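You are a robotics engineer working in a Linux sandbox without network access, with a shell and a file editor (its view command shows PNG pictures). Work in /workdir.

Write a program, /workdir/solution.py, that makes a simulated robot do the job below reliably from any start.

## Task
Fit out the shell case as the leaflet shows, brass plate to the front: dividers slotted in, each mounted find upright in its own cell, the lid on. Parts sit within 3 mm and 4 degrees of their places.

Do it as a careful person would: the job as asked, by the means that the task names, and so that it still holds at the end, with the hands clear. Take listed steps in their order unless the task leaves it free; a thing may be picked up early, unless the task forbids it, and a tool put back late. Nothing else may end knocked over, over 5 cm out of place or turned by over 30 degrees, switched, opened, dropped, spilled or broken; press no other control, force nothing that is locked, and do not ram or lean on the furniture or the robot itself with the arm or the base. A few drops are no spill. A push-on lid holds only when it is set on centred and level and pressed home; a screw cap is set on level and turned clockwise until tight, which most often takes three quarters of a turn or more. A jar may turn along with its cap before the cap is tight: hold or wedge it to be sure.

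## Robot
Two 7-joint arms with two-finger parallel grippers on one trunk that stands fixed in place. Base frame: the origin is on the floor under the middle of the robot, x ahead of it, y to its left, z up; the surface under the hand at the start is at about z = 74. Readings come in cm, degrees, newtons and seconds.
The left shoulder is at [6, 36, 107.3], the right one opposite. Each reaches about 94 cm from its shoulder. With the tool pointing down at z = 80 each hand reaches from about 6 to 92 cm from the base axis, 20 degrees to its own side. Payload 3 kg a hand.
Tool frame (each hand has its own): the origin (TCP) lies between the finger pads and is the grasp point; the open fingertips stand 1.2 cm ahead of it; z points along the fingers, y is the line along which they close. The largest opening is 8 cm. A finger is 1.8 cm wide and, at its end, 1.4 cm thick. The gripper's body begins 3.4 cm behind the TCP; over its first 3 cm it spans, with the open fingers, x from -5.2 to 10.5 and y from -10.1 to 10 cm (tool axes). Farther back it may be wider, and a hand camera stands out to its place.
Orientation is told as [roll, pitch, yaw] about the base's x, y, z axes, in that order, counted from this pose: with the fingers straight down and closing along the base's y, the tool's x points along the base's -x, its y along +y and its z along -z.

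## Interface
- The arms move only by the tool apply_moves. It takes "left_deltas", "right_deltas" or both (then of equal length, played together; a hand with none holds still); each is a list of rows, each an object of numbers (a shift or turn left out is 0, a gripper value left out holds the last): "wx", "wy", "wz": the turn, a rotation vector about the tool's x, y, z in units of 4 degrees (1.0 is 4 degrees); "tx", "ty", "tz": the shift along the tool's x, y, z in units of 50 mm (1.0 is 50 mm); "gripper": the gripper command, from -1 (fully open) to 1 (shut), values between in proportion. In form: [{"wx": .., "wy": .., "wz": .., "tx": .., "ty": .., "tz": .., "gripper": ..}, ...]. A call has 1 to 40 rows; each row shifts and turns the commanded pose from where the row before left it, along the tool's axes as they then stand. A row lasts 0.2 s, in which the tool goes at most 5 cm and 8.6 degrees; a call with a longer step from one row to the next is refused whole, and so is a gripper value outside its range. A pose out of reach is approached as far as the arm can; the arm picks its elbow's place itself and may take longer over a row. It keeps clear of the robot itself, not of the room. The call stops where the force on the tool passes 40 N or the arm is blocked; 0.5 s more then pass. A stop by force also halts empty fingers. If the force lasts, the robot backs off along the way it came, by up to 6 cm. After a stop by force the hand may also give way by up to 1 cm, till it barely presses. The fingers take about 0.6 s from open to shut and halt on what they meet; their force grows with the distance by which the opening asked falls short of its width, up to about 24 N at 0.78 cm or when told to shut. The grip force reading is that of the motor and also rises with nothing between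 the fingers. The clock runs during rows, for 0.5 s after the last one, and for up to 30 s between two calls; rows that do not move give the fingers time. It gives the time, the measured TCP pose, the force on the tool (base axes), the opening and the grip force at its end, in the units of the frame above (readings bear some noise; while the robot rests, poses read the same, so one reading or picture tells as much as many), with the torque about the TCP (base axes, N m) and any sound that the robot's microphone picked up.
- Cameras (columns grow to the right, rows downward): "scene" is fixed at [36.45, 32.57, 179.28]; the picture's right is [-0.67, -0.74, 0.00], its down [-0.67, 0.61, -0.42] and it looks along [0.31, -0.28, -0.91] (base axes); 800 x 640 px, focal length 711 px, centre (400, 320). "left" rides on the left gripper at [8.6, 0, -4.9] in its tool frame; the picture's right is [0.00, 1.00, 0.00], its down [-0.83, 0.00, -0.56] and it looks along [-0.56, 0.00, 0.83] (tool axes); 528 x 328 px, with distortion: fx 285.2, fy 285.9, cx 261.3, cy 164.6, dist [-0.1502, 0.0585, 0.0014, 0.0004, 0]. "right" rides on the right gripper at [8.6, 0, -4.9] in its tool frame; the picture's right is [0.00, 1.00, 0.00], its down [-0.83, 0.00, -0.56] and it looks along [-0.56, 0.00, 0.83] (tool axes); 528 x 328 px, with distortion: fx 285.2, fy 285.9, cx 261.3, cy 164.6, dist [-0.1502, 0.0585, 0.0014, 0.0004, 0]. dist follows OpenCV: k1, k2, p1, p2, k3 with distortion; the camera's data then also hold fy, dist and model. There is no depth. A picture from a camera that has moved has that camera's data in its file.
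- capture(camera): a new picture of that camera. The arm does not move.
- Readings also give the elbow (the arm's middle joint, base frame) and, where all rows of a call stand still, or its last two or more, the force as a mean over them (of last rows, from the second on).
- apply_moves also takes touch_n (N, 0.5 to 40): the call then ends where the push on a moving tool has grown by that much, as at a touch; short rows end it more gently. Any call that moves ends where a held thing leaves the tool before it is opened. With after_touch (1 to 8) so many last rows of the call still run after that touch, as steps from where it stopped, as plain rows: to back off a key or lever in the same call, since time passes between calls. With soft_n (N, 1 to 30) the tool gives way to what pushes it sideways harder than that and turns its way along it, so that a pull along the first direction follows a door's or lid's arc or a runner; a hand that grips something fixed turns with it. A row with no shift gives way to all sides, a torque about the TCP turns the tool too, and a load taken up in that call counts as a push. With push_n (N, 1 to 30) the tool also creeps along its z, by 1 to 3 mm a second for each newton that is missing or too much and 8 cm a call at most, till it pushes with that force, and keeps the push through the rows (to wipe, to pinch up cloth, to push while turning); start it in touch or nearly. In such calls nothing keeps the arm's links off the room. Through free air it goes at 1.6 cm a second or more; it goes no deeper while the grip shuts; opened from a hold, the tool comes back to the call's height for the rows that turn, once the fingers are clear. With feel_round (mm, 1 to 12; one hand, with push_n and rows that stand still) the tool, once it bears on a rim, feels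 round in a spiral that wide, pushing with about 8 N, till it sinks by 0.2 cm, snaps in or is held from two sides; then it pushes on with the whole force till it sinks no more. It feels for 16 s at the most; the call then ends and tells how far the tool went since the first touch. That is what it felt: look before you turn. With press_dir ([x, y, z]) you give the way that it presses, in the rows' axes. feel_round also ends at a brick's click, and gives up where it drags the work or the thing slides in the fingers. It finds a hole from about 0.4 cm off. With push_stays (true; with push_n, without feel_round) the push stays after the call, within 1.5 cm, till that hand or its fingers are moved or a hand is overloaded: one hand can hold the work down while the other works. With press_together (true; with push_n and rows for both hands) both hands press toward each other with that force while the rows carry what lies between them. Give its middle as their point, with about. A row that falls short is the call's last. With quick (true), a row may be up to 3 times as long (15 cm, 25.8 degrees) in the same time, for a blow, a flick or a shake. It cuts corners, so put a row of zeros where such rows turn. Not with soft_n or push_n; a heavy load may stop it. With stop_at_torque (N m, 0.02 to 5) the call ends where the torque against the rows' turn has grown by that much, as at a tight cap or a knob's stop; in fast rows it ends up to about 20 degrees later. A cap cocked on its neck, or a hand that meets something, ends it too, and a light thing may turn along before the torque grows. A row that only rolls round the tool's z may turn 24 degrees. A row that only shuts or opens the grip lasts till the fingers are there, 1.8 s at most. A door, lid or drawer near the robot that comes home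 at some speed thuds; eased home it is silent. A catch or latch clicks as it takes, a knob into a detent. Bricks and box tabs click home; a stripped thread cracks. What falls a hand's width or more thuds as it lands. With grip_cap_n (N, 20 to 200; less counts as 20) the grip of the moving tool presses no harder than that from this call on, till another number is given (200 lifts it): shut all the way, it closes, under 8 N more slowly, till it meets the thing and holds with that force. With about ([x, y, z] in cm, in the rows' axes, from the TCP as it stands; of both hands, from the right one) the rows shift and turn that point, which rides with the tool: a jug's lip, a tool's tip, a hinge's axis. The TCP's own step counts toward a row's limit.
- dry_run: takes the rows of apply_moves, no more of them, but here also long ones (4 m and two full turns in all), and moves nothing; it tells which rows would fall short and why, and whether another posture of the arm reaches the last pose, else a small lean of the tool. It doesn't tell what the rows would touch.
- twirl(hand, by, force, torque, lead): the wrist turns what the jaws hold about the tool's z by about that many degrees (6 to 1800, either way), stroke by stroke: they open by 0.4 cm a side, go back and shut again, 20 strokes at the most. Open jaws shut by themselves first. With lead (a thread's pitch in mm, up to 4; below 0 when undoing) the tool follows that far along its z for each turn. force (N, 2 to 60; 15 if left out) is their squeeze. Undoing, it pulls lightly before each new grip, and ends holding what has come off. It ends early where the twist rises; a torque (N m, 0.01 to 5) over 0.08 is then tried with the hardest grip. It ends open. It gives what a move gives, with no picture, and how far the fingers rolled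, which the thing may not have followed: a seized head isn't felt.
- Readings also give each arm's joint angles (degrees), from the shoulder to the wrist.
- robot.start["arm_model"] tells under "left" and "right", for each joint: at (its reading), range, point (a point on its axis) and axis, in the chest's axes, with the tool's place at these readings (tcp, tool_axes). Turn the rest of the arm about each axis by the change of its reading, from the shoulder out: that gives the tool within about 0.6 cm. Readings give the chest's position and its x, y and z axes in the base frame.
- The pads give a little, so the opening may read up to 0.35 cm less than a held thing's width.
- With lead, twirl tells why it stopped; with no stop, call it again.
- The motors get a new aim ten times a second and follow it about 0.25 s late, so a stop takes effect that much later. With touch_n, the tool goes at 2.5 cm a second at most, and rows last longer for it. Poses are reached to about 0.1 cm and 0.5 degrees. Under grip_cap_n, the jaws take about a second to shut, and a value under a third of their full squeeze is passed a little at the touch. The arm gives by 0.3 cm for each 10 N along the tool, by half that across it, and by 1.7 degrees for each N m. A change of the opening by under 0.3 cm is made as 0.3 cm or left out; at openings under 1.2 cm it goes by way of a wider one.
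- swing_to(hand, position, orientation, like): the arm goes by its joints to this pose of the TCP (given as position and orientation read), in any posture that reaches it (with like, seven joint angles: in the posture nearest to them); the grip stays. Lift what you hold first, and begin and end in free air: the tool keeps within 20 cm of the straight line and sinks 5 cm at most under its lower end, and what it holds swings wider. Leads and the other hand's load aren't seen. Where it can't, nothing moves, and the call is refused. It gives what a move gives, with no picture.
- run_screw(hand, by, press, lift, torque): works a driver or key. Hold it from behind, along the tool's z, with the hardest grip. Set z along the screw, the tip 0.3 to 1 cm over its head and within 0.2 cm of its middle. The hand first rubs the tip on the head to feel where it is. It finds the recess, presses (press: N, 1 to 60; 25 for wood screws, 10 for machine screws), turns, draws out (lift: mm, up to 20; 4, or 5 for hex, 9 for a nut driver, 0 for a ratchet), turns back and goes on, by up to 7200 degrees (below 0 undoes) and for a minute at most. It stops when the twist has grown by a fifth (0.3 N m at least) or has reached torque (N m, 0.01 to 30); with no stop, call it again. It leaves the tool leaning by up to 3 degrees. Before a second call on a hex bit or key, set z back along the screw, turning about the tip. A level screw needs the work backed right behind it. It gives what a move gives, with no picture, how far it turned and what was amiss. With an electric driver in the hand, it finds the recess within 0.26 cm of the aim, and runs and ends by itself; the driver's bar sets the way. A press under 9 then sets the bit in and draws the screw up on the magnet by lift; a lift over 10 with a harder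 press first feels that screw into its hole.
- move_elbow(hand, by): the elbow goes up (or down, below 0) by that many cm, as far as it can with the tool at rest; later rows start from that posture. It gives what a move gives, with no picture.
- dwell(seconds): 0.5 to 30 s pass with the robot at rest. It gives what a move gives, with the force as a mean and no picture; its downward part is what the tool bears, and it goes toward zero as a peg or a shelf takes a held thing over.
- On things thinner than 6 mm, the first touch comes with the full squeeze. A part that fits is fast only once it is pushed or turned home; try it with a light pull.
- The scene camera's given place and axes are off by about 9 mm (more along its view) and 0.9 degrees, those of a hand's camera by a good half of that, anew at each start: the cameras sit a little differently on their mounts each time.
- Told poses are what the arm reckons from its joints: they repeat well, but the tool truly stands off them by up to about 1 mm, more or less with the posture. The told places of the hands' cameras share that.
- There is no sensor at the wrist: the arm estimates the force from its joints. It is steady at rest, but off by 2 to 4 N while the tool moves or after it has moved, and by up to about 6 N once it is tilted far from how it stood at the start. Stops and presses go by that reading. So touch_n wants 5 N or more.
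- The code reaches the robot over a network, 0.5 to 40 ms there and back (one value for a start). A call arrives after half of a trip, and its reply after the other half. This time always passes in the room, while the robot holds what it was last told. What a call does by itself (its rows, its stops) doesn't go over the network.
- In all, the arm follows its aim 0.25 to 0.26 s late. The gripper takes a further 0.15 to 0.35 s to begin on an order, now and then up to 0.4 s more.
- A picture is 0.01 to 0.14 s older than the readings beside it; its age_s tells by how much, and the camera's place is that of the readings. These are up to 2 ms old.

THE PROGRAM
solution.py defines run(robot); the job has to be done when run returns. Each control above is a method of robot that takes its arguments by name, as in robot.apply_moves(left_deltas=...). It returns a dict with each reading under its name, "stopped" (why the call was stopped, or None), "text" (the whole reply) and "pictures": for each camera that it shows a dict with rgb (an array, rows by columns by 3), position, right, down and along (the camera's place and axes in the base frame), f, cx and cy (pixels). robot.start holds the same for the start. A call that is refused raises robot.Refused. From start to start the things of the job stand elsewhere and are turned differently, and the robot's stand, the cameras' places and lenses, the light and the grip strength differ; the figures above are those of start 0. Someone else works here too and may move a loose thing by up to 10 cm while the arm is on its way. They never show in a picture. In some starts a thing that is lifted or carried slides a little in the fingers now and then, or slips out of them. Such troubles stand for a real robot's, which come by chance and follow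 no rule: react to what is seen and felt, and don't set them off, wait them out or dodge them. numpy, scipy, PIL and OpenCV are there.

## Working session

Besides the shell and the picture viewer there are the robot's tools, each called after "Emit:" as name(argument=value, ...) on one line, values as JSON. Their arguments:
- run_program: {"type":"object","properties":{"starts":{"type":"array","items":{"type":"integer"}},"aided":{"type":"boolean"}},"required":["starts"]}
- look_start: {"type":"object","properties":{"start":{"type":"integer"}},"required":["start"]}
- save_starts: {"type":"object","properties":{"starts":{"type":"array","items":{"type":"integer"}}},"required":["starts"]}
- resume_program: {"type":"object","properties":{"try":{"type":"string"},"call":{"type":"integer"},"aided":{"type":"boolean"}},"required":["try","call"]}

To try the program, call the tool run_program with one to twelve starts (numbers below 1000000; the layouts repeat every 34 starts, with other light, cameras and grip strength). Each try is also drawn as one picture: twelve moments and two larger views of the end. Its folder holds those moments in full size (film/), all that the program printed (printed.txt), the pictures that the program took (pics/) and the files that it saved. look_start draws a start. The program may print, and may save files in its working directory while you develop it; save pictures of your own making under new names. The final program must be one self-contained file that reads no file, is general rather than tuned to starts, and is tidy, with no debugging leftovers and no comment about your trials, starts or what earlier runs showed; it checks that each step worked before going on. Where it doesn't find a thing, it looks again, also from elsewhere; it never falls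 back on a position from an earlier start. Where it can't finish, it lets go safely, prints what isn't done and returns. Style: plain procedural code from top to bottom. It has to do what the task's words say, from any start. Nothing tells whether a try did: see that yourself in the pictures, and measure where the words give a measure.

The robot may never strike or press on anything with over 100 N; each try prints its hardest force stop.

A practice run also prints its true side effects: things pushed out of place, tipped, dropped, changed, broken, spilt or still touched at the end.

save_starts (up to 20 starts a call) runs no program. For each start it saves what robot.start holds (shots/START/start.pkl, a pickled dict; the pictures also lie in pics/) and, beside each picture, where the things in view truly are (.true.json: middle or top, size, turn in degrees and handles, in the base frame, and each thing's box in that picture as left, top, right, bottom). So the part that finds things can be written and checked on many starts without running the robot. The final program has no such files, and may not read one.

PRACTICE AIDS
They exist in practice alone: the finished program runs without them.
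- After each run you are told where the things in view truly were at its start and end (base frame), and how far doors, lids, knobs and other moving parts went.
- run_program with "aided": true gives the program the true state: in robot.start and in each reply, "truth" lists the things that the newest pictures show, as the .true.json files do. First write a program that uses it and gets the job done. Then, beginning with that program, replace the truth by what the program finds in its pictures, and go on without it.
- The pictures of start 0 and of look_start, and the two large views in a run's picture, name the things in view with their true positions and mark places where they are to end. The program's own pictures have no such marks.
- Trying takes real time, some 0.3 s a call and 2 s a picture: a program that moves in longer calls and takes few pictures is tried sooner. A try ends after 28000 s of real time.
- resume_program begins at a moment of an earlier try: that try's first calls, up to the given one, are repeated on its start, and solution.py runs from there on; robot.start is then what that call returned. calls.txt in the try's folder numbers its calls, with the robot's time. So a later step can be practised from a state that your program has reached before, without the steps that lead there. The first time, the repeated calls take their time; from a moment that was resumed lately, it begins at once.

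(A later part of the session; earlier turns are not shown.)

```bash
cd /workdir && cat src/a_head.py src/b_geom.py src/c_motion.py src/d_vision.py
```

```text
"""Fits out the shell case: long dividers, short dividers, nine mounted finds, lid.

Lengths are in cm and angles in degrees. A pose is a 4 x 4 matrix in the base frame. A part's
origin is the middle of its underside; the case's x axis points away from its brass plate.
"""
from contextlib import suppress
from itertools import product

import cv2
import numpy as np
from scipy import ndimage
from scipy.optimize import linprog
from scipy.spatial.transform import Rotation

# The robot.
SHOULDER = {"left": np.array([6.0, 36.0, 107.3]), "right": np.array([6.0, -36.0, 107.3])}
SIDE = {"left": 1, "right": -1}
OTHER = {"left": "right", "right": "left"}
ARM_LENGTH = 71.9
WRIST_BACK, WRIST_ASIDE = 20.7, 8.8
WRIST_MIDDLE, WRIST_SWING = 45.0, 147.0
ELBOW_OUT = 51.0
FINGERTIP, FINGER_HALF, FINGER_THICK = 1.2, 0.88, 1.57
MAX_GAP = 8.0
CAMERA_PLACE = np.array([8.6, 0.0, -4.9])
CAMERA_AXIS = np.array([-0.562, 0.0, 0.827])
TOOL_DOWN = np.diag([-1.0, 1.0, -1.0])
UP = np.array([0.0, 0.0, 1.0])
TOUCH, JAM = 6.0, 12.0

# The parts.
TABLE = 74.0
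CLEAR = TABLE + 10
BOARD_HALF, BOARD_THICK = (17.0, 13.0), 0.8
HOLDERS_AHEAD, HOLDERS_ASIDE, HOLDER_HALF = (9.8, 14.6), 6.5, (0.9, 1.55, 0.7)
CASE_HALF, CASE_INSIDE, CASE_HEIGHT, CASE_FLOOR = (10.3, 11.5), (9.1, 10.3), 4.6, 1.2
CASE_DEPTH = CASE_HEIGHT - CASE_FLOOR
CELL_PITCH, CELL_HALF = (6.2, 7.0), (2.9, 3.3)
LABEL_AHEAD, LABEL_HALF = 2.3, (0.44, 2.9)
DIVIDER_LENGTH = {"long": 21.3, "short": 18.9}
DIVIDER_THICK, DIVIDER_HEIGHT = 0.4, 2.6
NOTCHES = {"long": (3.5, 2.0), "short": (3.1, 0.6)}
MOUNT_RADIUS, MOUNT_HEIGHT, SHELL_TOP = 1.9, 1.2, 2.4
LID_LIP, LID_TOP, LID_FRAME, KNOB_TOP = 0.6, 1.4, 1.9, 3.4
FELT, BRASS = np.array([170.0, 157.0, 122.0]), (0.47, 0.37, 0.16)

# The leaflet's plan: where the dividers stand, and the finds from the far left to the near right.
SLOTS = [("long", (3.1, 0.0), 0.0), ("long", (-3.1, 0.0), 0.0), ("short", (0.0, 3.5), 90.0), ("short", (0.0, -3.5), 90.0)]
FINDS = ["pink scallop", "green sea glass", "white sand dollar",
         "brown cockle", "orange starfish", "purple scallop",
         "blue sea glass", "beige whelk", "yellow cockle"]

# Per find: the shell's red, green and blue share and brightness; the dark share near it and farther out.
FIND_LOOKS = {"pink scallop": (0.447, 0.288, 0.265, 1.14, 0.07, 0),
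              "green sea glass": (0.257, 0.444, 0.299, 0.77, 0.50, 0),
              "white sand dollar": (0.347, 0.341, 0.313, 1.30, 0.13, 0),
              "brown cockle": (0.463, 0.323, 0.214, 0.70, 0.29, 0),
              "orange starfish": (0.499, 0.330, 0.171, 1.25, 0.25, 0),
              "purple scallop": (0.357, 0.268, 0.374, 0.72, 0.11, 0),
              "blue sea glass": (0.208, 0.331, 0.461, 0.90, 0.55, 0),
              "beige whelk": (0.399, 0.338, 0.261, 1.03, 0.58, 0),
              "yellow cockle": (0.452, 0.387, 0.161, 1.07, 0.25, 0)}
LOOKS_SPREAD, LOOKS_MOST = (0.018, 0.01, 0.018, 0.18, 0.12, 0.12), (99, 99, 99, 6, 5, 5)

# The shells, turned as in the leaflet: their rims (half or a fifth of a regular one), where ribs meet.
SHELL_RIM = {
    "green sea glass": ((0.06, -1.63), (0.9, -1.0), (1.25, -0.31), (1.12, 0.08), (-0.02, 1.31), (-0.45, 1.5),
                        (-0.89, 1.06), (-0.99, 0.4), (-0.75, -0.75), (-0.49, -1.43), (-0.26, -1.66)),
    "blue sea glass": ((0.25, -1.4), (0.72, -0.96), (1.09, 0.06), (1.11, 0.47), (0.68, 1.24), (-0.03, 1.66),
                       (-0.82, 0.99), (-1.05, 0.3), (-0.67, -0.56), (0.0, -1.29)),
    "beige whelk": ((0, -1.78), (0.65, -1.22), (0.72, -0.72), (0.1, 1.3), (-0.1, 1.3), (-0.72, -0.72), (-0.65, -1.22)),
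    "cockle": ((1.44, 0), (1.33, 0.93), (0.84, 1.48), (0.34, 1.65), (0.11, 1.61), (-0.21, 1.63), (-0.43, 1.49),
               (-0.7, 1.44), (-0.84, 1.24), (-1.12, 1.08), (-1.2, 0.81), (-1.41, 0.57), (-1.39, 0.3), (-1.49, 0)),
    "scallop": ((1.7, 0), (1.68, 0.65), (1.25, 0.8), (0.9, 1.57), (0.5, 1.93), (0, 2.05), (-0.69, 1.88),
                (-1.41, 1.18), (-1.62, 0.5), (-1.66, 0)),
    "orange starfish": ((1.75, -0.2), (1.75, 0.2), (0.93, 0.68)),
    "white sand dollar": ((1.67, 0), (1.59, 0.52), (1.35, 0.98), (0.98, 1.35))}
RIM_HEIGHT = 1.4
HINGE = {"scallop": 1.55, "cockle": 1.5}
FIVEFOLD = ("orange starfish", "white sand dollar")
PALE = ("beige whelk", "white sand dollar")
PETAL_ANGLE = 54.0

# How the work is done: the case's place, the TCP's height on a part, the fingertips' in a cell.
CASE_WORKS_AT, MOST_PULL, MAY_STAY = 65.0, 9.0, 4.0
SLIDE_STEP = 0.4
DIVIDER_GRIPS, DIVIDER_GAP, DIVIDER_CARRY = (2.2, 2.8), 1.8, TABLE + 8.6
ENDS_AHEAD = {"long": (7.0, 4.0), "short": (7.6, 4.0)}
LYING_GAP, HANDOVER = 3.6, (58.0, 0.0, 97.0)
KNOB_GRIP, KNOB_LEAN, LID_CARRY = 3.05, 22.0, TABLE + 10.2
FIND_GRIP, FIND_GAP, FIND_CARRY = 2.0, 4.8, TABLE + 7.2
CELL_YAWS, SCALLOP_TWIST = (38, -38, 142, -142), 1.7
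TIPS_IN_MIDDLE, TIPS_AT_WALL = 0.9, 1.6
FIND_OFF, FIND_OFF_LATER, BESIDE_WHELK = (0.18, 2.6), (0.06, 0.6), 1.77

# What the program knows at the moment; run() fills it.
world = {}


class Trouble(Exception):
    """A step cannot be finished."""


class Slipped(Exception):
    """The carried part has left the fingers; tells the tool's pose at that moment."""


# ---------------------------------------------------------------- geometry

def turned(vector):
    return Rotation.from_rotvec(vector, degrees=True).as_matrix()


def turn_vector(matrix):
    return Rotation.from_matrix(matrix[:3, :3]).as_rotvec(degrees=True)


def pose_of(position=(0, 0, 0), turn=np.eye(3)):
    pose = np.eye(4)
    pose[:3, :3], pose[:3, 3] = turn, position
    return pose


def flat_pose(position, yaw=0.0):
    return pose_of(position, turned(UP * yaw))


def shifted(pose, shift):
    return pose_of(shift) @ pose


def at_height(pose, z):
    return shifted(pose, UP * (z - pose[2, 3]))


def nudged(pose, change):
    """The pose turned by change[:3] and shifted by change[3:] in its own axes."""
    return pose @ pose_of(change[3:], turned(change[:3]))


def inverse(pose):
    return np.linalg.inv(pose)


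def carried(pose, points):
    return np.asarray(points, float) @ pose[:3, :3].T + pose[:3, 3]


def unit(vectors):
    return vectors / np.maximum(np.linalg.norm(vectors, axis=-1, keepdims=True), 1e-9)


def wrapped(angle, period=360.0):
    return (angle + period / 2) % period - period / 2


def heading(vector):
    return np.degrees(np.arctan2(vector[1], vector[0]))


def tilt_and_yaw(turn):
    """Splits a turn into a yaw followed by a tilt about a level axis."""
    axis = turn[:3, 2]
    tilt = unit(np.cross(UP, axis)) * np.degrees(np.arccos(np.clip(axis[2], -1, 1)))
    return tilt, heading(turned(-tilt) @ turn[:3, 0])


def tilt_of(pose):
    return np.degrees(np.arccos(np.clip(pose[2, 2], -1, 1)))


def yaw_of(pose):
    return tilt_and_yaw(pose)[1]


def apart(first, second):
    """Distance and angle between two poses."""
    step = inverse(first) @ second
    return np.linalg.norm(step[:3, 3]), np.linalg.norm(turn_vector(step))


def beyond_edge(pose, half, points):
    """How far points lie outside a rectangle, as seen from above; negative inside."""
    over = np.abs(carried(inverse(pose), points)[..., :2]) - half
    return np.linalg.norm(np.maximum(over, 0), axis=-1) + np.minimum(over.max(-1), 0)


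def tool_pose(position, yaw=0.0, lean=0.0):
    """Fingers down; a positive lean about their closing line lifts the camera's side."""
    return pose_of(position, turned(UP * yaw) @ turned([0, lean, 0]) @ TOOL_DOWN)


# ---------------------------------------------------------------- moving the arms

def reading(hand, name):
    return world["reply"][f"{hand}_{name}"]


def tool_now(hand):
    turn = Rotation.from_euler("xyz", reading(hand, "orientation"), degrees=True).as_matrix()
    return world["skew"][hand] @ pose_of(reading(hand, "position"), turn @ TOOL_DOWN)


def bearing(hand, position):
    return heading(np.asarray(position) - SHOULDER[hand])


def tool_angles(hand, pose):
    """Tilt and yaw of the tool, the yaw counted the way that the wrist can turn."""
    tilt, yaw = tilt_and_yaw(pose[:3, :3] @ TOOL_DOWN)
    middle = bearing(hand, pose[:3, 3]) - SIDE[hand] * WRIST_MIDDLE
    return tilt, middle + wrapped(yaw - middle)


def spare_reach(hand, pose):
    """How much arm is left at this pose; negative where the arm or the wrist falls short."""
    middle = bearing(hand, pose[:3, 3]) - SIDE[hand] * WRIST_MIDDLE
    if abs(tool_angles(hand, pose)[1] - middle) > WRIST_SWING:
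        return -99.0
    axis = pose[:3, 2]
    flange = pose[:3, 3] - WRIST_BACK * axis - SHOULDER[hand]
    along = flange @ axis
    across = np.linalg.norm(flange - along * axis) - WRIST_ASIDE
    return ARM_LENGTH - np.hypot(along, across)


def way_between(hand, start, end, step, turn):
    """Evenly spaced poses from start (left out) to end; a lean turns along with the tool."""
    (tilt0, yaw0), (tilt1, yaw1) = tool_angles(hand, start), tool_angles(hand, end)
    lean0, lean1 = tilt0 @ turned(UP * yaw0), tilt1 @ turned(UP * yaw1)
    shift = end[:3, 3] - start[:3, 3]
    angle = np.hypot(np.linalg.norm(lean1 - lean0), yaw1 - yaw0)
    count = int(np.ceil(max(np.linalg.norm(shift) / step, angle / turn, 1)))
    return [pose_of(start[:3, 3] + part * shift,
                    turned(UP * (yaw0 + part * (yaw1 - yaw0))) @ turned(lean0 + part * (lean1 - lean0)) @ TOOL_DOWN)
            for part in np.arange(1, count + 1) / count]


def send(hand, rows, **options):
    world["reply"] = world["robot"].apply_moves(**{f"{hand}_deltas": rows}, **options)
    return world["reply"]["stopped"]


def move(hand, *goals, step=4.0, turn=7.0, rest=1, **options):
    """Takes the tool through the goals in straight lines; tells whether it got to the last."""
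    way = [world["aim"][hand]]
    for goal in goals:
        way += way_between(hand, way[-1], goal, step, turn)
    way += [way[-1]] * rest
    for first in range(0, len(way) - 1, 40):
        part = way[first:first + 41]
        steps = [inverse(a) @ b for a, b in zip(part, part[1:])]
        rows = [dict(zip(("wx", "wy", "wz", "tx", "ty", "tz"),
                         np.r_[turn_vector(s) / 4, s[:3, 3] / 5].round(6).tolist())) for s in steps]
        stopped = send(hand, rows, **options)
        distance, angle = apart(part[-1], tool_now(hand))
        short = bool(stopped) or distance > 1.0 or angle > 3
        world["aim"][hand] = tool_now(hand) if short else part[-1]
        if world["holding"] == hand and reading(hand, "finger_gap") < 0.15:
            world["holding"] = None
            dbg_slip(hand)
            raise Slipped(tool_now(hand))
        if short:
            return False
    return True


def settle(hand, goal, within=0.05, tries=4):
    """Corrects what the joints leave over at a goal."""
    for _ in range(tries):
        now = tool_now(hand)
        distance, angle = apart(now, goal)
        if distance < within and angle < 6 * within:
            return
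        error = inverse(now) @ goal
        move(hand, nudged(world["aim"][hand], 0.6 * np.r_[turn_vector(error), error[:3, 3]]))


def set_gap(hand, gap, **options):
    send(hand, [{"gripper": float(1 - 2 * gap / MAX_GAP)}] * 3, **options)
    if gap == 0 or world["holding"] == hand:
        world["holding"] = hand if gap == 0 else None
    if gap == 0 and tool_now(hand)[2, 3] < CLEAR:
        world["gripped at"] = tool_now(hand)
    return reading(hand, "finger_gap")


def creep(hand, goal, step=0.3, turn=0.5):
    """Goes on in short steps, each making up for the last one's error; False at a touch."""
    planned = tool_now(hand)
    for target in way_between(hand, planned, goal, step, turn):
        error = inverse(tool_now(hand)) @ planned
        if error[2, 3] > 0.25:
            return False
        aim = nudged(world["aim"][hand] @ inverse(planned) @ target, 0.8 * np.r_[turn_vector(error), error[:3, 3]])
        if not move(hand, aim, touch_n=TOUCH):
            return False
        planned = target
    return True


def rise(hand, height, step=1.0):
    """Straight up to a height, if the hand is below it."""
    aim = world["aim"][hand]
    return aim[2, 3] >= height or move(hand, at_height(aim, height), step=step)


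def park(hand):
    """Takes a hand out of the way, and its arm back to the posture that it began with."""
    robot, place = world["robot"], (42.0, SIDE[hand] * 40.0, 100.0)
    if apart(world["aim"][hand], tool_pose(place))[0] > 2:
        rise(hand, CLEAR + 10, step=3)
        try:
            world["reply"] = robot.swing_to(hand=hand, position=list(place), orientation=[0, 0, 0],
                                            like=robot.start[f"{hand}_joint angles"])
            world["aim"][hand] = tool_now(hand)
            if world["reply"]["stopped"]: print("EVENT swing", hand, world["reply"]["stopped"])
        except robot.Refused as refusal:
            print("EVENT refused", hand, ps(tool_now(hand)), refusal)
            move(hand, tool_pose(place))


def travel(hand, goal, height=CLEAR, step=4.0):
    """Up, over and down to a goal, with the other hand out of the way."""
    park(OTHER[hand])
    if world["holding"] != hand and SIDE[hand] * reading(hand, "elbow")[1] > ELBOW_OUT:
        park(hand)
    start = world["aim"][hand]
    way = [at_height(pose, height) for pose in (start, goal) if pose[2, 3] < height - 0.01]
    return move(hand, *way, goal, step=step, rest=3)


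def put_back(hand):
    """Sets what a hand holds down where it was gripped."""
    travel(hand, at_height(world["gripped at"], CLEAR), step=2)
    move(hand, shifted(world["gripped at"], -0.3 * UP), step=0.3, touch_n=TOUCH)
    set_gap(hand, reading(hand, "finger_gap") + 0.8)
    rise(hand, CLEAR)


def nearer_hand(point):
    return "left" if point[1] > 0 else "right"

# ---------------------------------------------------------------- cameras

def tints(colours):
    """Shares of red, green and blue."""
    return (colours + 4) / (colours.sum(-1, keepdims=True) + 12)


def warmth(colours):
    return tints(colours) @ np.float32([1, 0, -1])


def view_of(picture, camera, tool=None, gap=MAX_GAP):
    axes = np.array([picture["right"], picture["down"], picture["along"]], float).T
    told = world["skew"][camera] @ pose_of(picture["position"], Rotation.from_matrix(axes).as_matrix())
    return {"camera": camera, "told": told, "pose": nudged(told, world["mount"][camera]),
            "image": picture["rgb"].astype(np.float32) * world["gains"][camera],
            "focal": np.array([picture["f"], picture.get("fy", picture["f"])], float),
            "centre": np.array([picture["cx"], picture["cy"]], float),
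            "dist": np.array(picture.get("dist", np.zeros(5)), float), "tool": tool, "gap": gap}


def look(camera):
    picture = world["robot"].capture(camera=camera)["pictures"][camera]
    if camera == "scene":
        return view_of(picture, camera)
    return view_of(picture, camera, tool_now(camera), reading(camera, "finger_gap"))


def project(view, points, camera_pose=None):
    """Pixels of points; those behind or far beside the camera land outside the picture."""
    local = carried(inverse(view["pose"] if camera_pose is None else camera_pose), points)
    depth = np.maximum(local[..., 2], 0.01)
    x, y = np.clip(local[..., 0] / depth, -1.5, 1.5), np.clip(local[..., 1] / depth, -1.5, 1.5)
    k1, k2, p1, p2, k3 = view["dist"]
    r2 = x * x + y * y
    radial = 1 + r2 * (k1 + r2 * (k2 + r2 * k3))
    bent = np.stack([x * radial + 2 * p1 * x * y + p2 * (r2 + 2 * x * x),
                     y * radial + p1 * (r2 + 2 * y * y) + 2 * p2 * x * y], -1)
    return bent * view["focal"] + view["centre"]


def sample(image, pixels):
    """The image's values at an array of pixels, rows by columns by 2."""
    if not pixels.size:
        return np.zeros(pixels.shape[:2] + image.shape[2:], np.float32)
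    return cv2.remap(image, pixels.astype(np.float32), None, cv2.INTER_LINEAR, borderMode=cv2.BORDER_REPLICATE)


def open_pixels(view):
    """Mask of the pixels that the hand's own fingers do not cover."""
    if "open" not in view:
        mask = np.ones(view["image"].shape[:2], np.uint8)
        if view["tool"] is not None:
            for side in (-1, 1):
                for low, high in (((-0.1, 1.55, 1.35), (-0.1, 1.55, -0.7)), ((-0.1, 1.55, -0.6), (0.6, 2.8, -3.0))):
                    corners = [(x, side * (view["gap"] / 2 + y), z)
                               for x in (-1.1, 1.1) for inner, outer, z in (low, high) for y in (inner, outer)]
                    pixels = project(view, carried(view["tool"], corners))
                    cv2.fillConvexPoly(mask, cv2.convexHull(pixels.astype(np.int32)), 0)
        mask[:3], mask[-3:], mask[:, :3], mask[:, -3:] = 0, 0, 0, 0
        view["open"] = cv2.erode(mask, np.ones((5, 5), np.uint8)).astype(np.float32)
    return view["open"]


def in_sight(view, pixels):
    return sample(open_pixels(view), pixels.reshape(-1, 1, 2) if pixels.ndim == 2 else pixels).reshape(pixels.shape[:-1]) > 0.9


def plane_points(pose, half, grain):
    """A grid on the pose's xy plane: rows follow its y, columns its x."""
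    xs, ys = (np.arange(-round(h / grain), round(h / grain) + 1) * grain for h in half)
    x, y = np.meshgrid(xs, ys)
    return carried(pose, np.stack([x, y, 0 * x], -1))


def top_view(view, points):
    """The colours at a grid of points, and which of them are in sight."""
    pixels = project(view, points)
    return sample(view["image"], pixels), in_sight(view, pixels)


def looking_at(target, distance, yaw=0.0, lean=0.0):
    """The tool pose whose camera has the target in the middle of its picture."""
    pose = tool_pose(target, yaw, lean)
    return pose @ pose_of(-CAMERA_PLACE - distance * CAMERA_AXIS)


# ---------------------------------------------------------------- fitting outlines

def edge(points, along, outward, colour):
    """Outline samples: point, direction, outward direction, and the colour that rises outward."""
    points = np.atleast_2d(points)
    return np.hstack([points] + [np.broadcast_to(v, (len(points), np.shape(v)[-1])) for v in (along, outward, colour)])


def straight_edge(middle, along, half, outward, colour, spacing=0.4):
    steps = np.linspace(-half, half, max(2, int(2 * half / spacing) + 1))
    return edge(np.asarray(middle, float) + np.outer(steps, along), along, outward, colour)


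def hidden(points, eye, boxes):
    """Which points lie behind one of the boxes, each a pose of its middle and half sizes."""
    behind = np.zeros(len(points), bool)
    for pose, half in boxes:
        start, end = carried(inverse(pose), eye), carried(inverse(pose), points)
        with np.errstate(divide="ignore", invalid="ignore"):
            low, high = ((side * (np.array(half) - 0.03) - start) / (end - start) for side in (-1, 1))
        enter, leave = np.minimum(low, high).max(1), np.maximum(low, high).min(1)
        behind |= (enter < leave) & (enter < 1) & (leave > 0)
    return behind


def find_edges(view, pose, outline, width):
    """Seeks each outline sample in the picture, across its edge and within width pixels."""
    edges = outline(carried(inverse(pose), view["pose"][:3, 3]))
    edges = edges[~hidden(carried(pose, edges[:, :3]), view["pose"][:3, 3], view.get("screens", []))]
    points = edges[:, :3]
    pixels, ahead, outside = (project(view, carried(pose, points + 0.02 * v)) for v in (0, edges[:, 3:6], edges[:, 6:9]))
    along = unit(ahead - pixels)
    normals = along[:, ::-1] * (-1, 1)
    normals *= np.where(((outside - pixels) * normals).sum(1) < 0, -1, 1)[:, None]
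    keep = in_sight(view, pixels)
    edges, pixels, along, normals = edges[keep], pixels[keep], along[keep], normals[keep]
    if not keep.any():
        return {"points": points[:0], "pixels": pixels, "normals": normals, "found": keep[:0]}
    steps = np.arange(-width - 2, width + 2.01, 0.25)
    line = pixels[:, None] + steps[:, None] * normals[:, None]
    colours = sum(sample(view["image"], line + k * along[:, None]) for k in (-1.5, -0.5, 0.5, 1.5)) / 4
    slopes = 4 * ndimage.gaussian_filter1d(np.dstack([colours, 400 * warmth(colours)]), 3, axis=1, order=1)
    weights = edges[:, None, 9:]
    rise = np.where(weights.any(-1), (slopes * weights).sum(-1), 0.6 * np.linalg.norm(slopes, axis=-1)) * in_sight(view, line)
    peak = (rise[:, 8:-8] >= rise[:, 7:-9]) & (rise[:, 8:-8] > rise[:, 9:-7])
    best = (rise[:, 8:-8] * peak * (1 - 0.5 * (steps[8:-8] / width) ** 2)).argmax(1) + 8
    rows = np.arange(len(best))
    before, top, after = (rise[rows, best + k] for k in (-1, 0, 1))
    offset = steps[best] + 0.125 * np.clip((before - after) / np.minimum(before - 2 * top + after, -1e-6), -2, 2)
    return {"points": edges[:, :3], "pixels": pixels + offset[:, None] * normals, "normals": normals,
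            "found": (top > 2.5) & peak[rows, best - 8]}


def fit_outline(views, pose, outline, spread, widths=(12, 6, 3, 2), mount_spread=None, slack=0.0):
    """Moves a part's pose till its outline lies on the pictures' edges.

    spread tells how far each of the six freedoms may be off. With mount_spread the camera's
    place on its hand is fitted too. Gives the pose, the share of the outline in sight that was
    matched, and how uncertain each freedom remains.
    """
    camera = views[0]["camera"]
    spread = np.r_[spread, np.zeros(6) if mount_spread is None else mount_spread]
    free = np.flatnonzero(spread)
    values = np.zeros(12)

    def misses(values):
        moved = nudged(pose, values[:6])
        return np.concatenate([
            ((project(view, carried(moved, seen["points"]), nudged(view["told"], mount + values[6:]))
              - seen["pixels"]) * seen["normals"]).sum(1) for view, seen in zip(views, sought)])

    mount = world["mount"][camera]
    for width in widths:
        for view in views:
            view["pose"] = nudged(view["told"], mount + values[6:])
        sought = [find_edges(view, nudged(pose, values[:6]), outline, width) for view in views]
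        found = np.concatenate([seen["found"] for seen in sought])
        if found.sum() < 8:
            return pose, 0.0, spread[:6]
        miss = misses(values)
        slopes = np.stack([(misses(values + 0.01 * np.eye(12)[k]) - miss) / 0.01 for k in free], 1)
        change = np.zeros(len(free))
        for scale in np.geomspace(width, max(0.5, width / 6), 8):
            weight = found / (1 + ((miss + slopes @ change) / scale) ** 2) ** 2
            normal = slopes.T @ (weight[:, None] * slopes) + np.diag(spread[free] ** -2)
            change = -np.linalg.solve(normal, slopes.T @ (weight * miss) + values[free] / spread[free] ** 2)
        values[free] += change
    world["mount"][camera] = mount + values[6:]
    doubt = np.zeros(12)
    doubt[free] = np.sqrt(np.diag(np.linalg.inv(normal)))
    return nudged(pose, values[:6]), np.mean(found & (np.abs(misses(values)) < max(1.2, slack))), doubt[:6]
```

```bash
cd /workdir && cat src/i_finds.py src/j_lid.py src/k_main.py
```

```text
# ---------------------------------------------------------------- the finds

def cell_pose(name):
    row, column = divmod(FINDS.index(name), 3)
    return nudged(world["case"], (0, 0, 0, (1 - row) * CELL_PITCH[0], (1 - column) * CELL_PITCH[1], CASE_FLOOR))


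def nearest_board(point):
    return min(world["boards"].values(), key=lambda board: beyond_edge(board, BOARD_HALF, point))


def off_board(pose):
    return beyond_edge(nearest_board(pose[:3, 3]), BOARD_HALF, pose[:3, 3])


def resting(pose):
    """How a find lies at this place: on a board, on the table, or leaning on a board's edge."""
    point, board = pose[:3, 3], nearest_board(pose[:3, 3])
    over = off_board(pose)
    if beyond_edge(world["case"], CASE_INSIDE, point) < 0:
        return flat_pose((*point[:2], TABLE + CASE_FLOOR), yaw_of(pose))
    if over < 0 or over > MOUNT_RADIUS:
        return flat_pose((*point[:2], TABLE + BOARD_THICK * (over < 0)), yaw_of(pose))
    downhill = unit(np.array([beyond_edge(board, BOARD_HALF, point + 0.01 * axis) - over for axis in np.eye(3)]))
    slope = np.arctan(BOARD_THICK / (over + 0.95 * MOUNT_RADIUS))
    return pose_of((*point[:2], TABLE + MOUNT_RADIUS * np.sin(slope)),
                   turned(np.degrees(slope) * np.cross(UP, downhill)) @ turned(UP * yaw_of(pose)))


def measure_find(view, name, pose):
    """A find's pose from a view from above, if it is there."""
    for _ in range(2):
        pose = fit_outline([view], resting(pose), round_outline(name), (0, 0, 0, 1, 1, 0), (12, 8, 6))[0]
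        pose, share = fit_find(view, name, pose, find_outline(name))
    print("   measure", name, view["n"], ps(pose), round(share, 2), "off %.1f" % off_board(pose))
    return resting(pose) if share > 0.55 else None


def locate_find(name):
    """Looks at a loose find from above, seeking it first if need be; notes its neighbours too."""
    for _ in range(4):
        if name not in world["finds"]:
            world["finds"][name] = seek(f"the {name}", "right", beside_case("right"),
                                        lambda view: note_finds(view).get(name))
        rough = world["finds"].pop(name)
        view = look_from_above(nearer_hand(rough[:3, 3]), rough[:3, 3])
        if name in note_finds(view) and apart(world["finds"][name], rough)[0] < 1.5:
            pose = measure_find(view, name, world["finds"].pop(name))
            if pose is not None:
                world["finds"][name] = pose
                return pose
    raise Trouble(f"the {name} cannot be made out")


def find_hold(yaw):
    return tool_pose(UP * FIND_GRIP, yaw)


def ways_into_cell(name, pose):
    """Hands and grips that take a find from a pose straight to its cell, each with its merit."""
    turns = range(0, 360, 72) if name in FIVEFOLD else (0,)
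    ways = []
    for hand, turn, yaw in product(SIDE, turns, CELL_YAWS):
        twist = SCALLOP_TWIST * ("scallop" in name and wrapped(yaw, 180) > 0)
        start = nudged(pose, (0, 0, turn - twist, 0, 0, 0))
        pick, place = start @ find_hold(yaw), cell_pose(name) @ find_hold(yaw)
        if min(spare_reach(hand, pick), spare_reach(hand, place)) > 0.7:
            swing = abs(tool_angles(hand, pick)[1] - tool_angles(hand, place)[1])
            ways.append((min(room_round(pick, FIND_GAP, name), 0.8) - swing / 1000 - 0.2 * (twist > 0), hand, start, find_hold(yaw)))
    return sorted(ways, key=lambda way: -way[0])


def ease_into_cell(name, pose):
    """The merit of the best way from a pose to the find's cell; below 0 if there is none."""
    ways = ways_into_cell(name, pose) if tilt_of(pose) < 1 and abs(off_board(pose)) > 0.5 else []
    return ways[0][0] if ways else -1.0


def way_to_free_spot(name, pose):
    """A hand, a grip and a clear spot on a board from which a find can go on to its cell."""
    grips = [(min(room_round(pose @ find_hold(yaw), FIND_GAP, name), 0.8), hand, find_hold(yaw))
             for hand in SIDE for yaw in range(0, 360, 10) if spare_reach(hand, pose @ find_hold(yaw)) > 0.7]
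    if not grips:
        raise Trouble(f"the {name} is out of reach")
    _, hand, hold = max(grips, key=lambda grip: grip[0] + 0.02 * (grip[1] == nearer_hand(pose[:3, 3])))
    placers = [each for each in SIDE if any(spare_reach(each, cell_pose(name) @ find_hold(yaw)) > 0.7 for yaw in CELL_YAWS)]
    others = np.array([other[:3, 3] for each, other in world["finds"].items() if each != name] + [(0, 0, 0)])
    board = nearest_board(pose[:3, 3])
    spots = []
    for point in plane_points(nudged(board, (0, 0, 0, -5, 0, BOARD_THICK)), (9.5, 10.5), 0.5).reshape(-1, 3):
        free = min(np.linalg.norm((others - point)[:, :2], axis=1).min(), beyond_edge(world["case"], CASE_HALF, point) + 1.3)
        onward = any(spare_reach(each, tool_pose(point + UP * FIND_GRIP, bearing(each, point))) > 1.5 for each in placers)
        spots.append((min(free, 6.6) + 2 * (onward and free > 4.8) - 0.01 * np.linalg.norm(point - pose[:3, 3]), point))
    for _, point in sorted(spots, key=lambda spot: -spot[0])[:200]:
        goals = [flat_pose(point, yaw_of(pose) + turn) for turn in sorted(range(-180, 180, 15), key=abs)]
        goals = [goal for goal in goals if spare_reach(hand, goal @ hold) > 0.7 and room_round(goal @ hold, FIND_GAP, name) > 0.35]
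        if goals:
            return hand, hold, max(goals, key=lambda goal: min(ease_into_cell(name, goal), 0.5))
    raise Trouble(f"there is no room to set the {name} down")


def take_find(hand, pose, hold):
    """Grips a find and lifts it; gives the tool's pose on it, or None if it was not where it had been."""
    set_gap(hand, FIND_GAP)
    hover = pose @ pose_of(UP * 3.0) @ hold
    travel(hand, hover)
    view = look(hand)
    seen, share, _ = fit_outline([view], pose, mount_outline, (0, 0, 0, 0.3, 0.3, 0), (14, 8, 4, 3))
    print("   hover", view["n"], ps(inverse(pose) @ seen), round(share, 2))
    if share < 0.35 or apart(seen, pose)[0] > 0.5:
        return None
    if not move(hand, seen @ pose_of(UP * 2.5) @ hold, seen @ hold, step=0.5, touch_n=TOUCH):
        st(hand, "touched")
        rise(hand, CLEAR)
        return None
    settle(hand, seen @ hold)
    gap = set_gap(hand, 0)
    st(hand, "gripped")
    if not 3.4 < gap < 4.3:
        set_gap(hand, FIND_GAP)
        rise(hand, CLEAR)
        return None
    grip = inverse(tool_now(hand)) @ seen
    grip[1, 3] = 0
    rise(hand, FIND_CARRY)
    return inverse(grip)


def set_find_down(hand, hold, spots):
    """Sets the held find on the first of the spots where nothing lies under it."""
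    for spot in spots:
        rise(hand, FIND_CARRY)
        travel(hand, at_height(spot @ hold, FIND_CARRY), FIND_CARRY, step=3)
        move(hand, shifted(spot @ hold, -0.2 * UP), step=0.3, touch_n=TOUCH)
        st(hand, "set down")
        if (tool_now(hand) - spot @ hold)[2, 3] < 0.7:
            break
    set_gap(hand, FIND_GAP)
    rise(hand, CLEAR)
    return spot


def lower_into_cell(hand, name, hold):
    """Lets the held find down as far as the fingers fit into its cell, and lets it go."""
    hover_over_case(hand, lambda: cell_pose(name) @ hold, FIND_CARRY, lambda tool: []); pt(name)
    tips = TIPS_IN_MIDDLE if name == FINDS[4] else TIPS_AT_WALL
    goal = at_height(cell_pose(name) @ hold, TABLE + CASE_FLOOR + tips + FINGERTIP)
    above = at_height(goal, TABLE + CASE_HEIGHT + FINGERTIP + 0.2)
    move(hand, above, step=0.5, touch_n=TOUCH)
    settle(hand, above)
    ok = creep(hand, goal, step=0.4)
    settle(hand, goal, 0.04, 2)
    print("   in cell", ok, ps(hold @ inverse(goal) @ tool_now(hand) @ inverse(hold)), reading(hand, "wrist_force"), reading(hand, "finger_gap"))
    set_gap(hand, max(reading(hand, "finger_gap") + 0.2, 3.86))
    print("   opened", ps(hold @ inverse(goal) @ tool_now(hand) @ inverse(hold)), reading(hand, "wrist_force"), reading(hand, "finger_gap"))
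    rise(hand, FIND_CARRY, step=0.4)


def find_in_cell(view, name):
    """A find's pose in its cell, if the view shows it there; its mount is lost in the shade."""
    cell = cell_pose(name)
    points = plane_points(shifted(cell, UP * RIM_HEIGHT), (3.8, 4.2), 0.06)
    colours = top_view(view, points)[0]
    likeness = (np.log(colours.max(-1) + 4) if name in PALE else
                -10 * np.linalg.norm(tints(colours) - FIND_LOOKS[name][:3], axis=-1))

    def rim(x, y):
        beyond = beyond_rim(name, x + 1j * y)
        return [evenly(np.abs(beyond + 0.2) < 0.17) - evenly(np.abs(beyond - 0.12) < 0.09)]

    scores, _ = pattern_scores(likeness, 0.06, 2.3, rim, range(0, 360, 6))
    scores[beyond_edge(cell, (1.2, 1.6), points) > 0] = -np.inf
    pose = flat_pose((*points.reshape(-1, 3)[scores.argmax(), :2], cell[2, 3]), yaw_of(cell))
    pose, share = fit_find(view, name, pose, shell_outline(name))
    print("   CELL", name, view.get("n"), ps(inverse(cell) @ pose), "score %.2f share %.2f" % (scores.max(), share))
    return flat_pose((*pose[:2, 3], cell[2, 3]), yaw_of(pose)) if share > 0.5 else None


def see_in_cell(hand, name):
    """The pose of a find in its cell, or None if it does not show there."""
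    view = look_from_above(hand, cell_pose(name)[:3, 3])
    if not check_case(view):
        see_case(hand)
        view = look_from_above(hand, cell_pose(name)[:3, 3])
    pose = find_in_cell(view, name); pt(name)
    return pose


def slide_fingers(hand, goal):
    """Brings pressing fingers to the goal's place and yaw, at the height that they press at."""
    for gain in (1.0, 0.7, 0.7, 0.7):
        now = tool_now(hand)
        shift, turn = (goal - now)[:3, 3] * (1, 1, 0), wrapped(tool_angles(hand, goal)[1] - tool_angles(hand, now)[1])
        if np.linalg.norm(shift) < 0.03 and abs(turn) < 0.3:
            return
        aim = shifted(world["aim"][hand], gain * shift) @ flat_pose((0, 0, 0), -gain * turn)
        if not move(hand, aim, step=0.06, rest=2, touch_n=JAM):
            return


def room_in_cell(name, spot):
    """How far the shut fingertips at a spot may move before they come too near a side of the find's cell."""
    corners = list(product((-FINGER_HALF, FINGER_HALF), (-FINGER_THICK, FINGER_THICK), (0,)))
    return -beyond_edge(cell_pose(name), CELL_HALF, carried(spot, corners)).max() - 0.12


def spots_beside_whelk(pose):
    """The tall whelk would tip under the fingers, so they bear on its mount; gives merits and spots."""
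    return [(y / 10, pose @ flat_pose((side * BESIDE_WHELK, y, 0))) for side in (-1, 1) for y in (1.2, 0.8, 0.4)]


def spots_behind(name, pose, shift):
    """Spots behind the top of a find from which the fingers drive it along a shift, with their merits."""
    spots = []
    for angle, less in product(range(-60, 61, 6), np.arange(0, 0.9, 0.1)):
        way = turned(UP * angle) @ unit(shift) @ pose[:3, :3]
        back = FINGER_HALF + 0.7 - 0.3 * way[0] * (name.split()[-1] in HINGE) - less
        spots.append((np.cos(np.radians(angle)) - 2 * less, pose @ flat_pose(-back * way, heading(way))))
    return spots


def press_on_find(name, spot):
    """Presses the shut fingertips on a find at a spot; gives the hand and whether they bear on it."""
    pose_over = [spot @ tool_pose(UP * (CASE_DEPTH + FINGERTIP + 0.3), yaw) for yaw in (0, 180)]
    hand, over = max(product(SIDE, pose_over), key=lambda way: spare_reach(*way))
    travel(hand, shifted(over, UP))
    set_gap(hand, 0.1)
    move(hand, over, step=0.3, touch_n=TOUCH)
    settle(hand, over)
    floor = spot[2, 3] + FINGERTIP
    if creep(hand, at_height(over, floor + SHELL_TOP), 0.5):
        move(hand, at_height(world["aim"][hand], floor + MOUNT_HEIGHT - 0.5), step=0.1, touch_n=TOUCH)
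    print("   press", hand, ps(inverse(cell_pose(name)) @ spot), "tips %.2f" % (tool_now(hand)[2, 3] - floor))
    bears = tool_now(hand)[2, 3] - floor < (MOUNT_HEIGHT + 0.3 if "whelk" in name else SHELL_TOP - 0.1)
    if bears:
        move(hand, shifted(world["aim"][hand], -0.3 * UP), step=0.15)
    return hand, bears


def push_find(name, pose, shift):
    """Slides a find in its cell; gives the hand that did it."""
    def merit(entry):
        value, spot = entry
        return value + 20 * min(room_in_cell(name, spot), 0) + 2 * min(room_in_cell(name, shifted(spot, shift)), 0)

    _, spot = max(spots_beside_whelk(pose) if "whelk" in name else spots_behind(name, pose, shift), key=merit)
    shift = shift + unit(shift) * min(room_in_cell(name, shifted(spot, shift)), 0)
    hand, bears = press_on_find(name, spot)
    if bears:
        slide_fingers(hand, shifted(tool_now(hand), shift))
    return hand


def twist_find(name, pose, turn):
    """Turns a find while sliding it in circles, which frees it from the felt's hold; gives the hand."""
    spots = spots_beside_whelk(pose) if "whelk" in name else [(0, pose)]
    _, spot = max(spots, key=lambda entry: entry[0] + room_in_cell(name, entry[1]))
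    radius, count = np.clip(room_in_cell(name, spot), 0.1, 0.4), 12 * int(np.ceil(abs(turn) / 4))
    hand, bears = press_on_find(name, spot)
    aim, pressed = (inverse(pose) @ each for each in (world["aim"][hand], tool_now(hand)))
    way = [pose @ flat_pose(turned(UP * 30 * k)[:, 0] * radius * min(k / 3, (count - k) / 3, 1), turn * k / count) @ aim
           for k in range(1, count + 1)]
    if bears and move(hand, *way, rest=2, touch_n=JAM):
        slide_fingers(hand, pose @ flat_pose((0, 0, 0), turn) @ pressed)
    return hand


def find_error(name, pose):
    """The shift and the turn that would take a find to its place."""
    turn = yaw_of(inverse(pose) @ cell_pose(name))
    return (cell_pose(name) - pose)[:3, 3], wrapped(turn, 72 if name in FIVEFOLD else 360)


def true_up_find(hand, name):
    """Pushes and twists a find in its cell till it sits right; False if it is not in its cell.

    What the find lags behind the fingers is added the next time.
    """
    shift_lag, turn_lag = -0.08, 0.0
    pose = see_in_cell(hand, name)
    for attempt in range(16):
        if pose is None:
            return False
        shift, turn = find_error(name, pose)
        most_off, most_turn = np.add(FIND_OFF, np.multiply(FIND_OFF_LATER, min(attempt / 6, 1)))
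        if np.linalg.norm(shift) < most_off and abs(turn) < most_turn:
            return True
        twisting = abs(turn) >= most_turn and np.linalg.norm(shift) < 0.4
        if twisting:
            hand = twist_find(name, pose, np.clip(turn + np.sign(turn) * turn_lag, -30, 30))
        else:
            hand = push_find(name, pose, shift + unit(shift) * shift_lag)
        print("   preload", (world["aim"][hand] - tool_now(hand))[:3, 3], reading(hand, "wrist_force"))
        move(hand, shifted(world["aim"][hand], 0.8 * UP), step=0.15)
        pose = see_in_cell(hand, name)
        if pose is not None: print("RES", name, "twist" if twisting else "push", "lag %.2f %.1f wanted" % (shift_lag, turn_lag), shift[:2], "%.1f left" % turn, find_error(name, pose)[0][:2], "%.1f" % find_error(name, pose)[1])
        if pose is not None and twisting:
            turn_lag = np.clip(turn_lag + find_error(name, pose)[1] * np.sign(turn), 0, 6)
        elif pose is not None:
            shift_lag = np.clip(shift_lag + find_error(name, pose)[0] @ unit(shift), -0.12, 0.35)
    print(f"The {name} may sit a little off its place.")
    return pose is not None


def relay_find(name, pose):
    hand, hold, goal = way_to_free_spot(name, pose)
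    print("relay", name, hand, ps(goal))
    try:
        hold = take_find(hand, pose, hold)
        if hold is not None:
            world["finds"][name] = set_find_down(hand, hold, [goal, pose])
    except Slipped:
        world["finds"][name] = resting(pose_of(tool_now(hand)[:3, 3]))


def tidy_finds():
    """Sets the finds that hang over a board's edge, or lie off it, flat on the board."""
    for name in FINDS:
        for _ in range(3):
            if name in world["finds"] and off_board(world["finds"][name]) < -1.2:
                break
            pose = locate_find(name)
            if off_board(pose) < -0.7:
                break
            relay_find(name, pose)


def place_find(name, may_wait=False):
    """Puts a find into its cell; one that has to be set down and gripped anew may wait for more room."""
    for _ in range(8):
        pose = locate_find(name)
        if ease_into_cell(name, pose) < (0.3 if may_wait else 0.1):
            if may_wait:
                return
            relay_find(name, pose)
            continue
        merit, hand, start, hold = ways_into_cell(name, pose)[0]
        print("place", name, hand, "merit %.2f" % merit, "yaw %.0f" % yaw_of(hold @ pose_of((0, 0, 0), TOOL_DOWN)))
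        try:
            hold = take_find(hand, start, hold)
            if hold is None:
                continue
            lower_into_cell(hand, name, hold)
        except Slipped:
            rise(hand, CLEAR)
        left_at = resting(pose_of(tool_now(hand)[:3, 3]))
        if apart(left_at, cell_pose(name))[0] < 6 and true_up_find(hand, name):
            del world["finds"][name]
            world["placed"].append(name)
            return
        world["finds"][name] = left_at
    raise Trouble(f"the {name} is not in its cell")


def place_finds():
    for may_wait, name in product((True, True, False), FINDS):
        if name not in world["placed"]:
            place_find(name, may_wait)


# ---------------------------------------------------------------- the lid

def lid_seat(turn=0):
    return world["case"] @ flat_pose((0, 0, CASE_HEIGHT - LID_LIP), turn)


def ways_onto_case(pose):
    """Hands, grips and turns that take the lid to the case, the best first; the camera looks down from a corner."""
    ways = []
    for hand, yaw, turn in product(SIDE, (48, -48, 132, -132), (0, 180)):
        hold = tool_pose(UP * KNOB_GRIP, yaw, KNOB_LEAN)
        pick, place = pose @ hold, lid_seat(turn) @ hold
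        spare = min(spare_reach(hand, pick), spare_reach(hand, place))
        if spare > 0.7:
            yaws = [tool_angles(hand, each)[1] for each in (pick, place)]
            ways.append((abs(yaws[0] - yaws[1]) + abs(yaws[1]) / 5 - 30 * min(spare, 4), hand, hold, turn))
    return sorted(ways, key=lambda way: way[0])


def take_lid(hand, pose, hold):
    """Grips the lid's knob and lifts it; tells whether it is in the hand."""
    set_gap(hand, 4)
    travel(hand, pose @ pose_of(UP * 4.5) @ hold)
    view = look(hand)
    seen, share, _ = fit_outline([view], pose, lid_outline, (0.1, 0.1, 0.5, 0.3, 0.3, 0.05), (12, 6, 3, 2))
    print("   hover", view["n"], ps(inverse(pose) @ seen), round(share, 2), _); pt("glazed")
    if share < 0.5 or apart(seen, pose)[0] > 0.7:
        return False
    if move(hand, seen @ pose_of(UP * 2.5) @ hold, seen @ hold, step=0.5, touch_n=TOUCH):
        settle(hand, seen @ hold)
        gap = set_gap(hand, 0); st(hand, "gripped")
        if 1.4 < gap < 2.1:
            rise(hand, LID_CARRY, step=0.5)
            return True
        set_gap(hand, 4)
    rise(hand, CLEAR)
    return False


def lid_in_hand(view, hold):
    """The pose of the held lid, which may have slid down in the fingers."""
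    expected = view["tool"] @ inverse(hold)
    fits = [fit_outline([view], shifted(expected, -slid * UP), lid_outline, (1, 1, 2, 0.3, 0.3, 0.3), widths)
            for slid, widths in product((0, -0.5, 0.5, 1), ((6, 3, 2), (24, 12, 6, 3, 2)))]
    held, share, _ = max(fits, key=lambda fit: fit[1] - apart(fit[0], expected)[0] / 5)
    print("   held", view["n"], ps(hold @ inverse(view["tool"]) @ held), round(share, 2), _); pt("glazed")
    return held if share > 0.5 else expected


def line_up_lid(hand, turn, hold):
    """Holds the lid just over the case and measures both through its glass.

    Gives the tool's pose on the lid, or None if the case is not where it was.
    """
    travel(hand, at_height(lid_seat(turn) @ hold, LID_CARRY), LID_CARRY, step=2)
    hold = inverse(lid_in_hand(look(hand), hold)) @ tool_now(hand)
    move(hand, shifted(lid_seat(turn), UP * (LID_LIP + 0.7)) @ hold, step=0.4, touch_n=TOUCH)
    view = look(hand)
    held = lid_in_hand(view, hold)
    view["screens"] = frame_boxes(held, LID_FRAME, LID_TOP)
    return inverse(held) @ view["tool"] if check_case(view, grid_outline) else None


def lower_lid(hand, turn, hold):
    """Presses the held lid down into the case, circling where it catches on the rim; tells whether it went home."""
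    seat = lid_seat(turn) @ hold
    above = shifted(seat, UP * (LID_LIP + 0.2))
    move(hand, above, step=0.3, touch_n=TOUCH)
    settle(hand, above, 0.035)
    for radius in (0, 0.1, 0.2):
        if radius:
            pressing = at_height(seat, tool_now(hand)[2, 3] - 0.15)
            move(hand, *[shifted(pressing, radius * turned(UP * 30 * k)[:, 0]) for k in range(13)], pressing, touch_n=JAM)
        ok = creep(hand, shifted(seat, -0.3 * UP), 0.2)
        st(hand, "lid down %s %s" % (radius, ps(inverse(lid_seat(turn)) @ tool_now(hand) @ inverse(hold))))
        if (tool_now(hand) - seat)[2, 3] < 0.22:
            return True
    return False


def seat_lid(hand, turn, hold):
    """Puts the held lid on; if the case has moved, the lid goes back and the case is sought anew."""
    for _ in range(3):
        hold = line_up_lid(hand, turn, hold)
        if hold is None:
            put_back(hand)
            see_case(hand)
            return
        if lower_lid(hand, turn, hold):
            break
    set_gap(hand, 4)
    rise(hand, CLEAR + 2)
    world["lid"] = lid_seat()


def put_lid_on():
    for attempt in range(8):
        world["lid"] = seek("the lid", nearer_hand(world["lid"][:3, 3]), world["lid"][:3, 3], lid_in, 28)
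        off = inverse(lid_seat()) @ world["lid"]; print("lid at", ps(off))
        if np.all(np.abs(off[:3, 3]) < (0.5, 0.5, 0.2)) and tilt_of(off) < 0.7 and abs(wrapped(yaw_of(off), 180)) < 2:
            world["shut"] = True
            return
        ways = ways_onto_case(world["lid"])
        if not ways:
            raise Trouble("the lid is out of reach")
        _, hand, hold, turn = ways[attempt // 2 % len(ways)]
        try:
            if take_lid(hand, world["lid"], hold):
                seat_lid(hand, turn, hold)
        except Slipped:
            world["lid"] = at_height(tool_now(hand) @ inverse(hold), TABLE)
    raise Trouble("the lid is not on")


# ---------------------------------------------------------------- the job

def look_round():
    """Finds the case, the boards, the lid and the finds, and calibrates both hand cameras."""
    for hand in SIDE:
        park(hand)
    frames = spot_frames(look("scene"))
    world["case"] = frames.get("case", flat_pose((*WORK_MIDDLE, TABLE)))
    world["lid"] = frames.get("lid")
    match_arms({hand: calibrate(hand) for hand in SIDE})
    for hand in SIDE:
        survey(hand)
    if len(world["stock"]) < len(DIVIDER_LENGTH):
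        raise Trouble("the dividers are not where their boards are")
    if world["lid"] is None:
        world["lid"] = seek("the lid", "left", beside_case("left"), lid_in)


def draw_work_near():
    distance = min(world["case"][0, 3] - CASE_WORKS_AT, MOST_PULL)
    if distance > 1:
        slide_case(-distance)
    for kind in DIVIDER_LENGTH:
        draw_board_near(kind)


def put_case_back():
    if world["drawn"]["case"] > MAY_STAY + 0.3:
        slide_case(world["drawn"]["case"] - MAY_STAY + 0.2)


def put_work_back():
    put_case_back()
    for hand in [*SIDE] * 3:
        if world["drawn"][hand] > MAY_STAY / 2:
            slide_board(hand, world["drawn"][hand])


def check_finds():
    for name in FINDS:
        if not true_up_find(nearer_hand(cell_pose(name)[:3, 3]), name):
            world["placed"].remove(name)
            place_find(name)


def do_job():
    look_round(); mark("looked")
    tidy_finds(); mark("tidied")
    draw_work_near(); mark("drawn")
    for slot in SLOTS:
        slot_divider(slot)
    mark("slotted")
    place_finds(); mark("placed")
    put_case_back()
    check_finds(); mark("checked")
    put_lid_on(); mark("shut")


def let_go():
    """Sets down whatever a hand still holds, and clears both hands away."""
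    if world["holding"] is not None:
        with suppress(Slipped):
            put_back(world["holding"])
    for hand in SIDE:
        rise(hand, CLEAR + 4)
    for hand in SIDE:
        park(hand)


def undone():
    return ([f"a {slot[0]} divider" for slot in SLOTS if slot not in world["slotted"]]
            + [f"the {name}" for name in FINDS if name not in world["placed"]] + ["the lid"] * (not world["shut"]))


def run(robot):
    cameras = ("scene", *SIDE)
    world.update(robot=robot, reply=robot.start, holding=None, boards={}, stock={}, finds={},
                 taken={kind: 0 for kind in DIVIDER_LENGTH}, loose={kind: [] for kind in DIVIDER_LENGTH},
                 slotted=[], placed=[], shut=False, drawn={"case": 0.0, "left": 0.0, "right": 0.0},
                 mount={camera: np.zeros(6) for camera in cameras}, skew={camera: np.eye(4) for camera in cameras},
                 gains={camera: np.ones(3, np.float32) for camera in cameras})
    world["aim"] = {hand: tool_now(hand) for hand in SIDE}
    for stage in (do_job, put_work_back):
        try:
            stage()
        except (Trouble, robot.Refused) as trouble:
            print(f"Stopped: {trouble}. Not fitted: {', '.join(undone()) or 'nothing'}.")
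        let_go()
```

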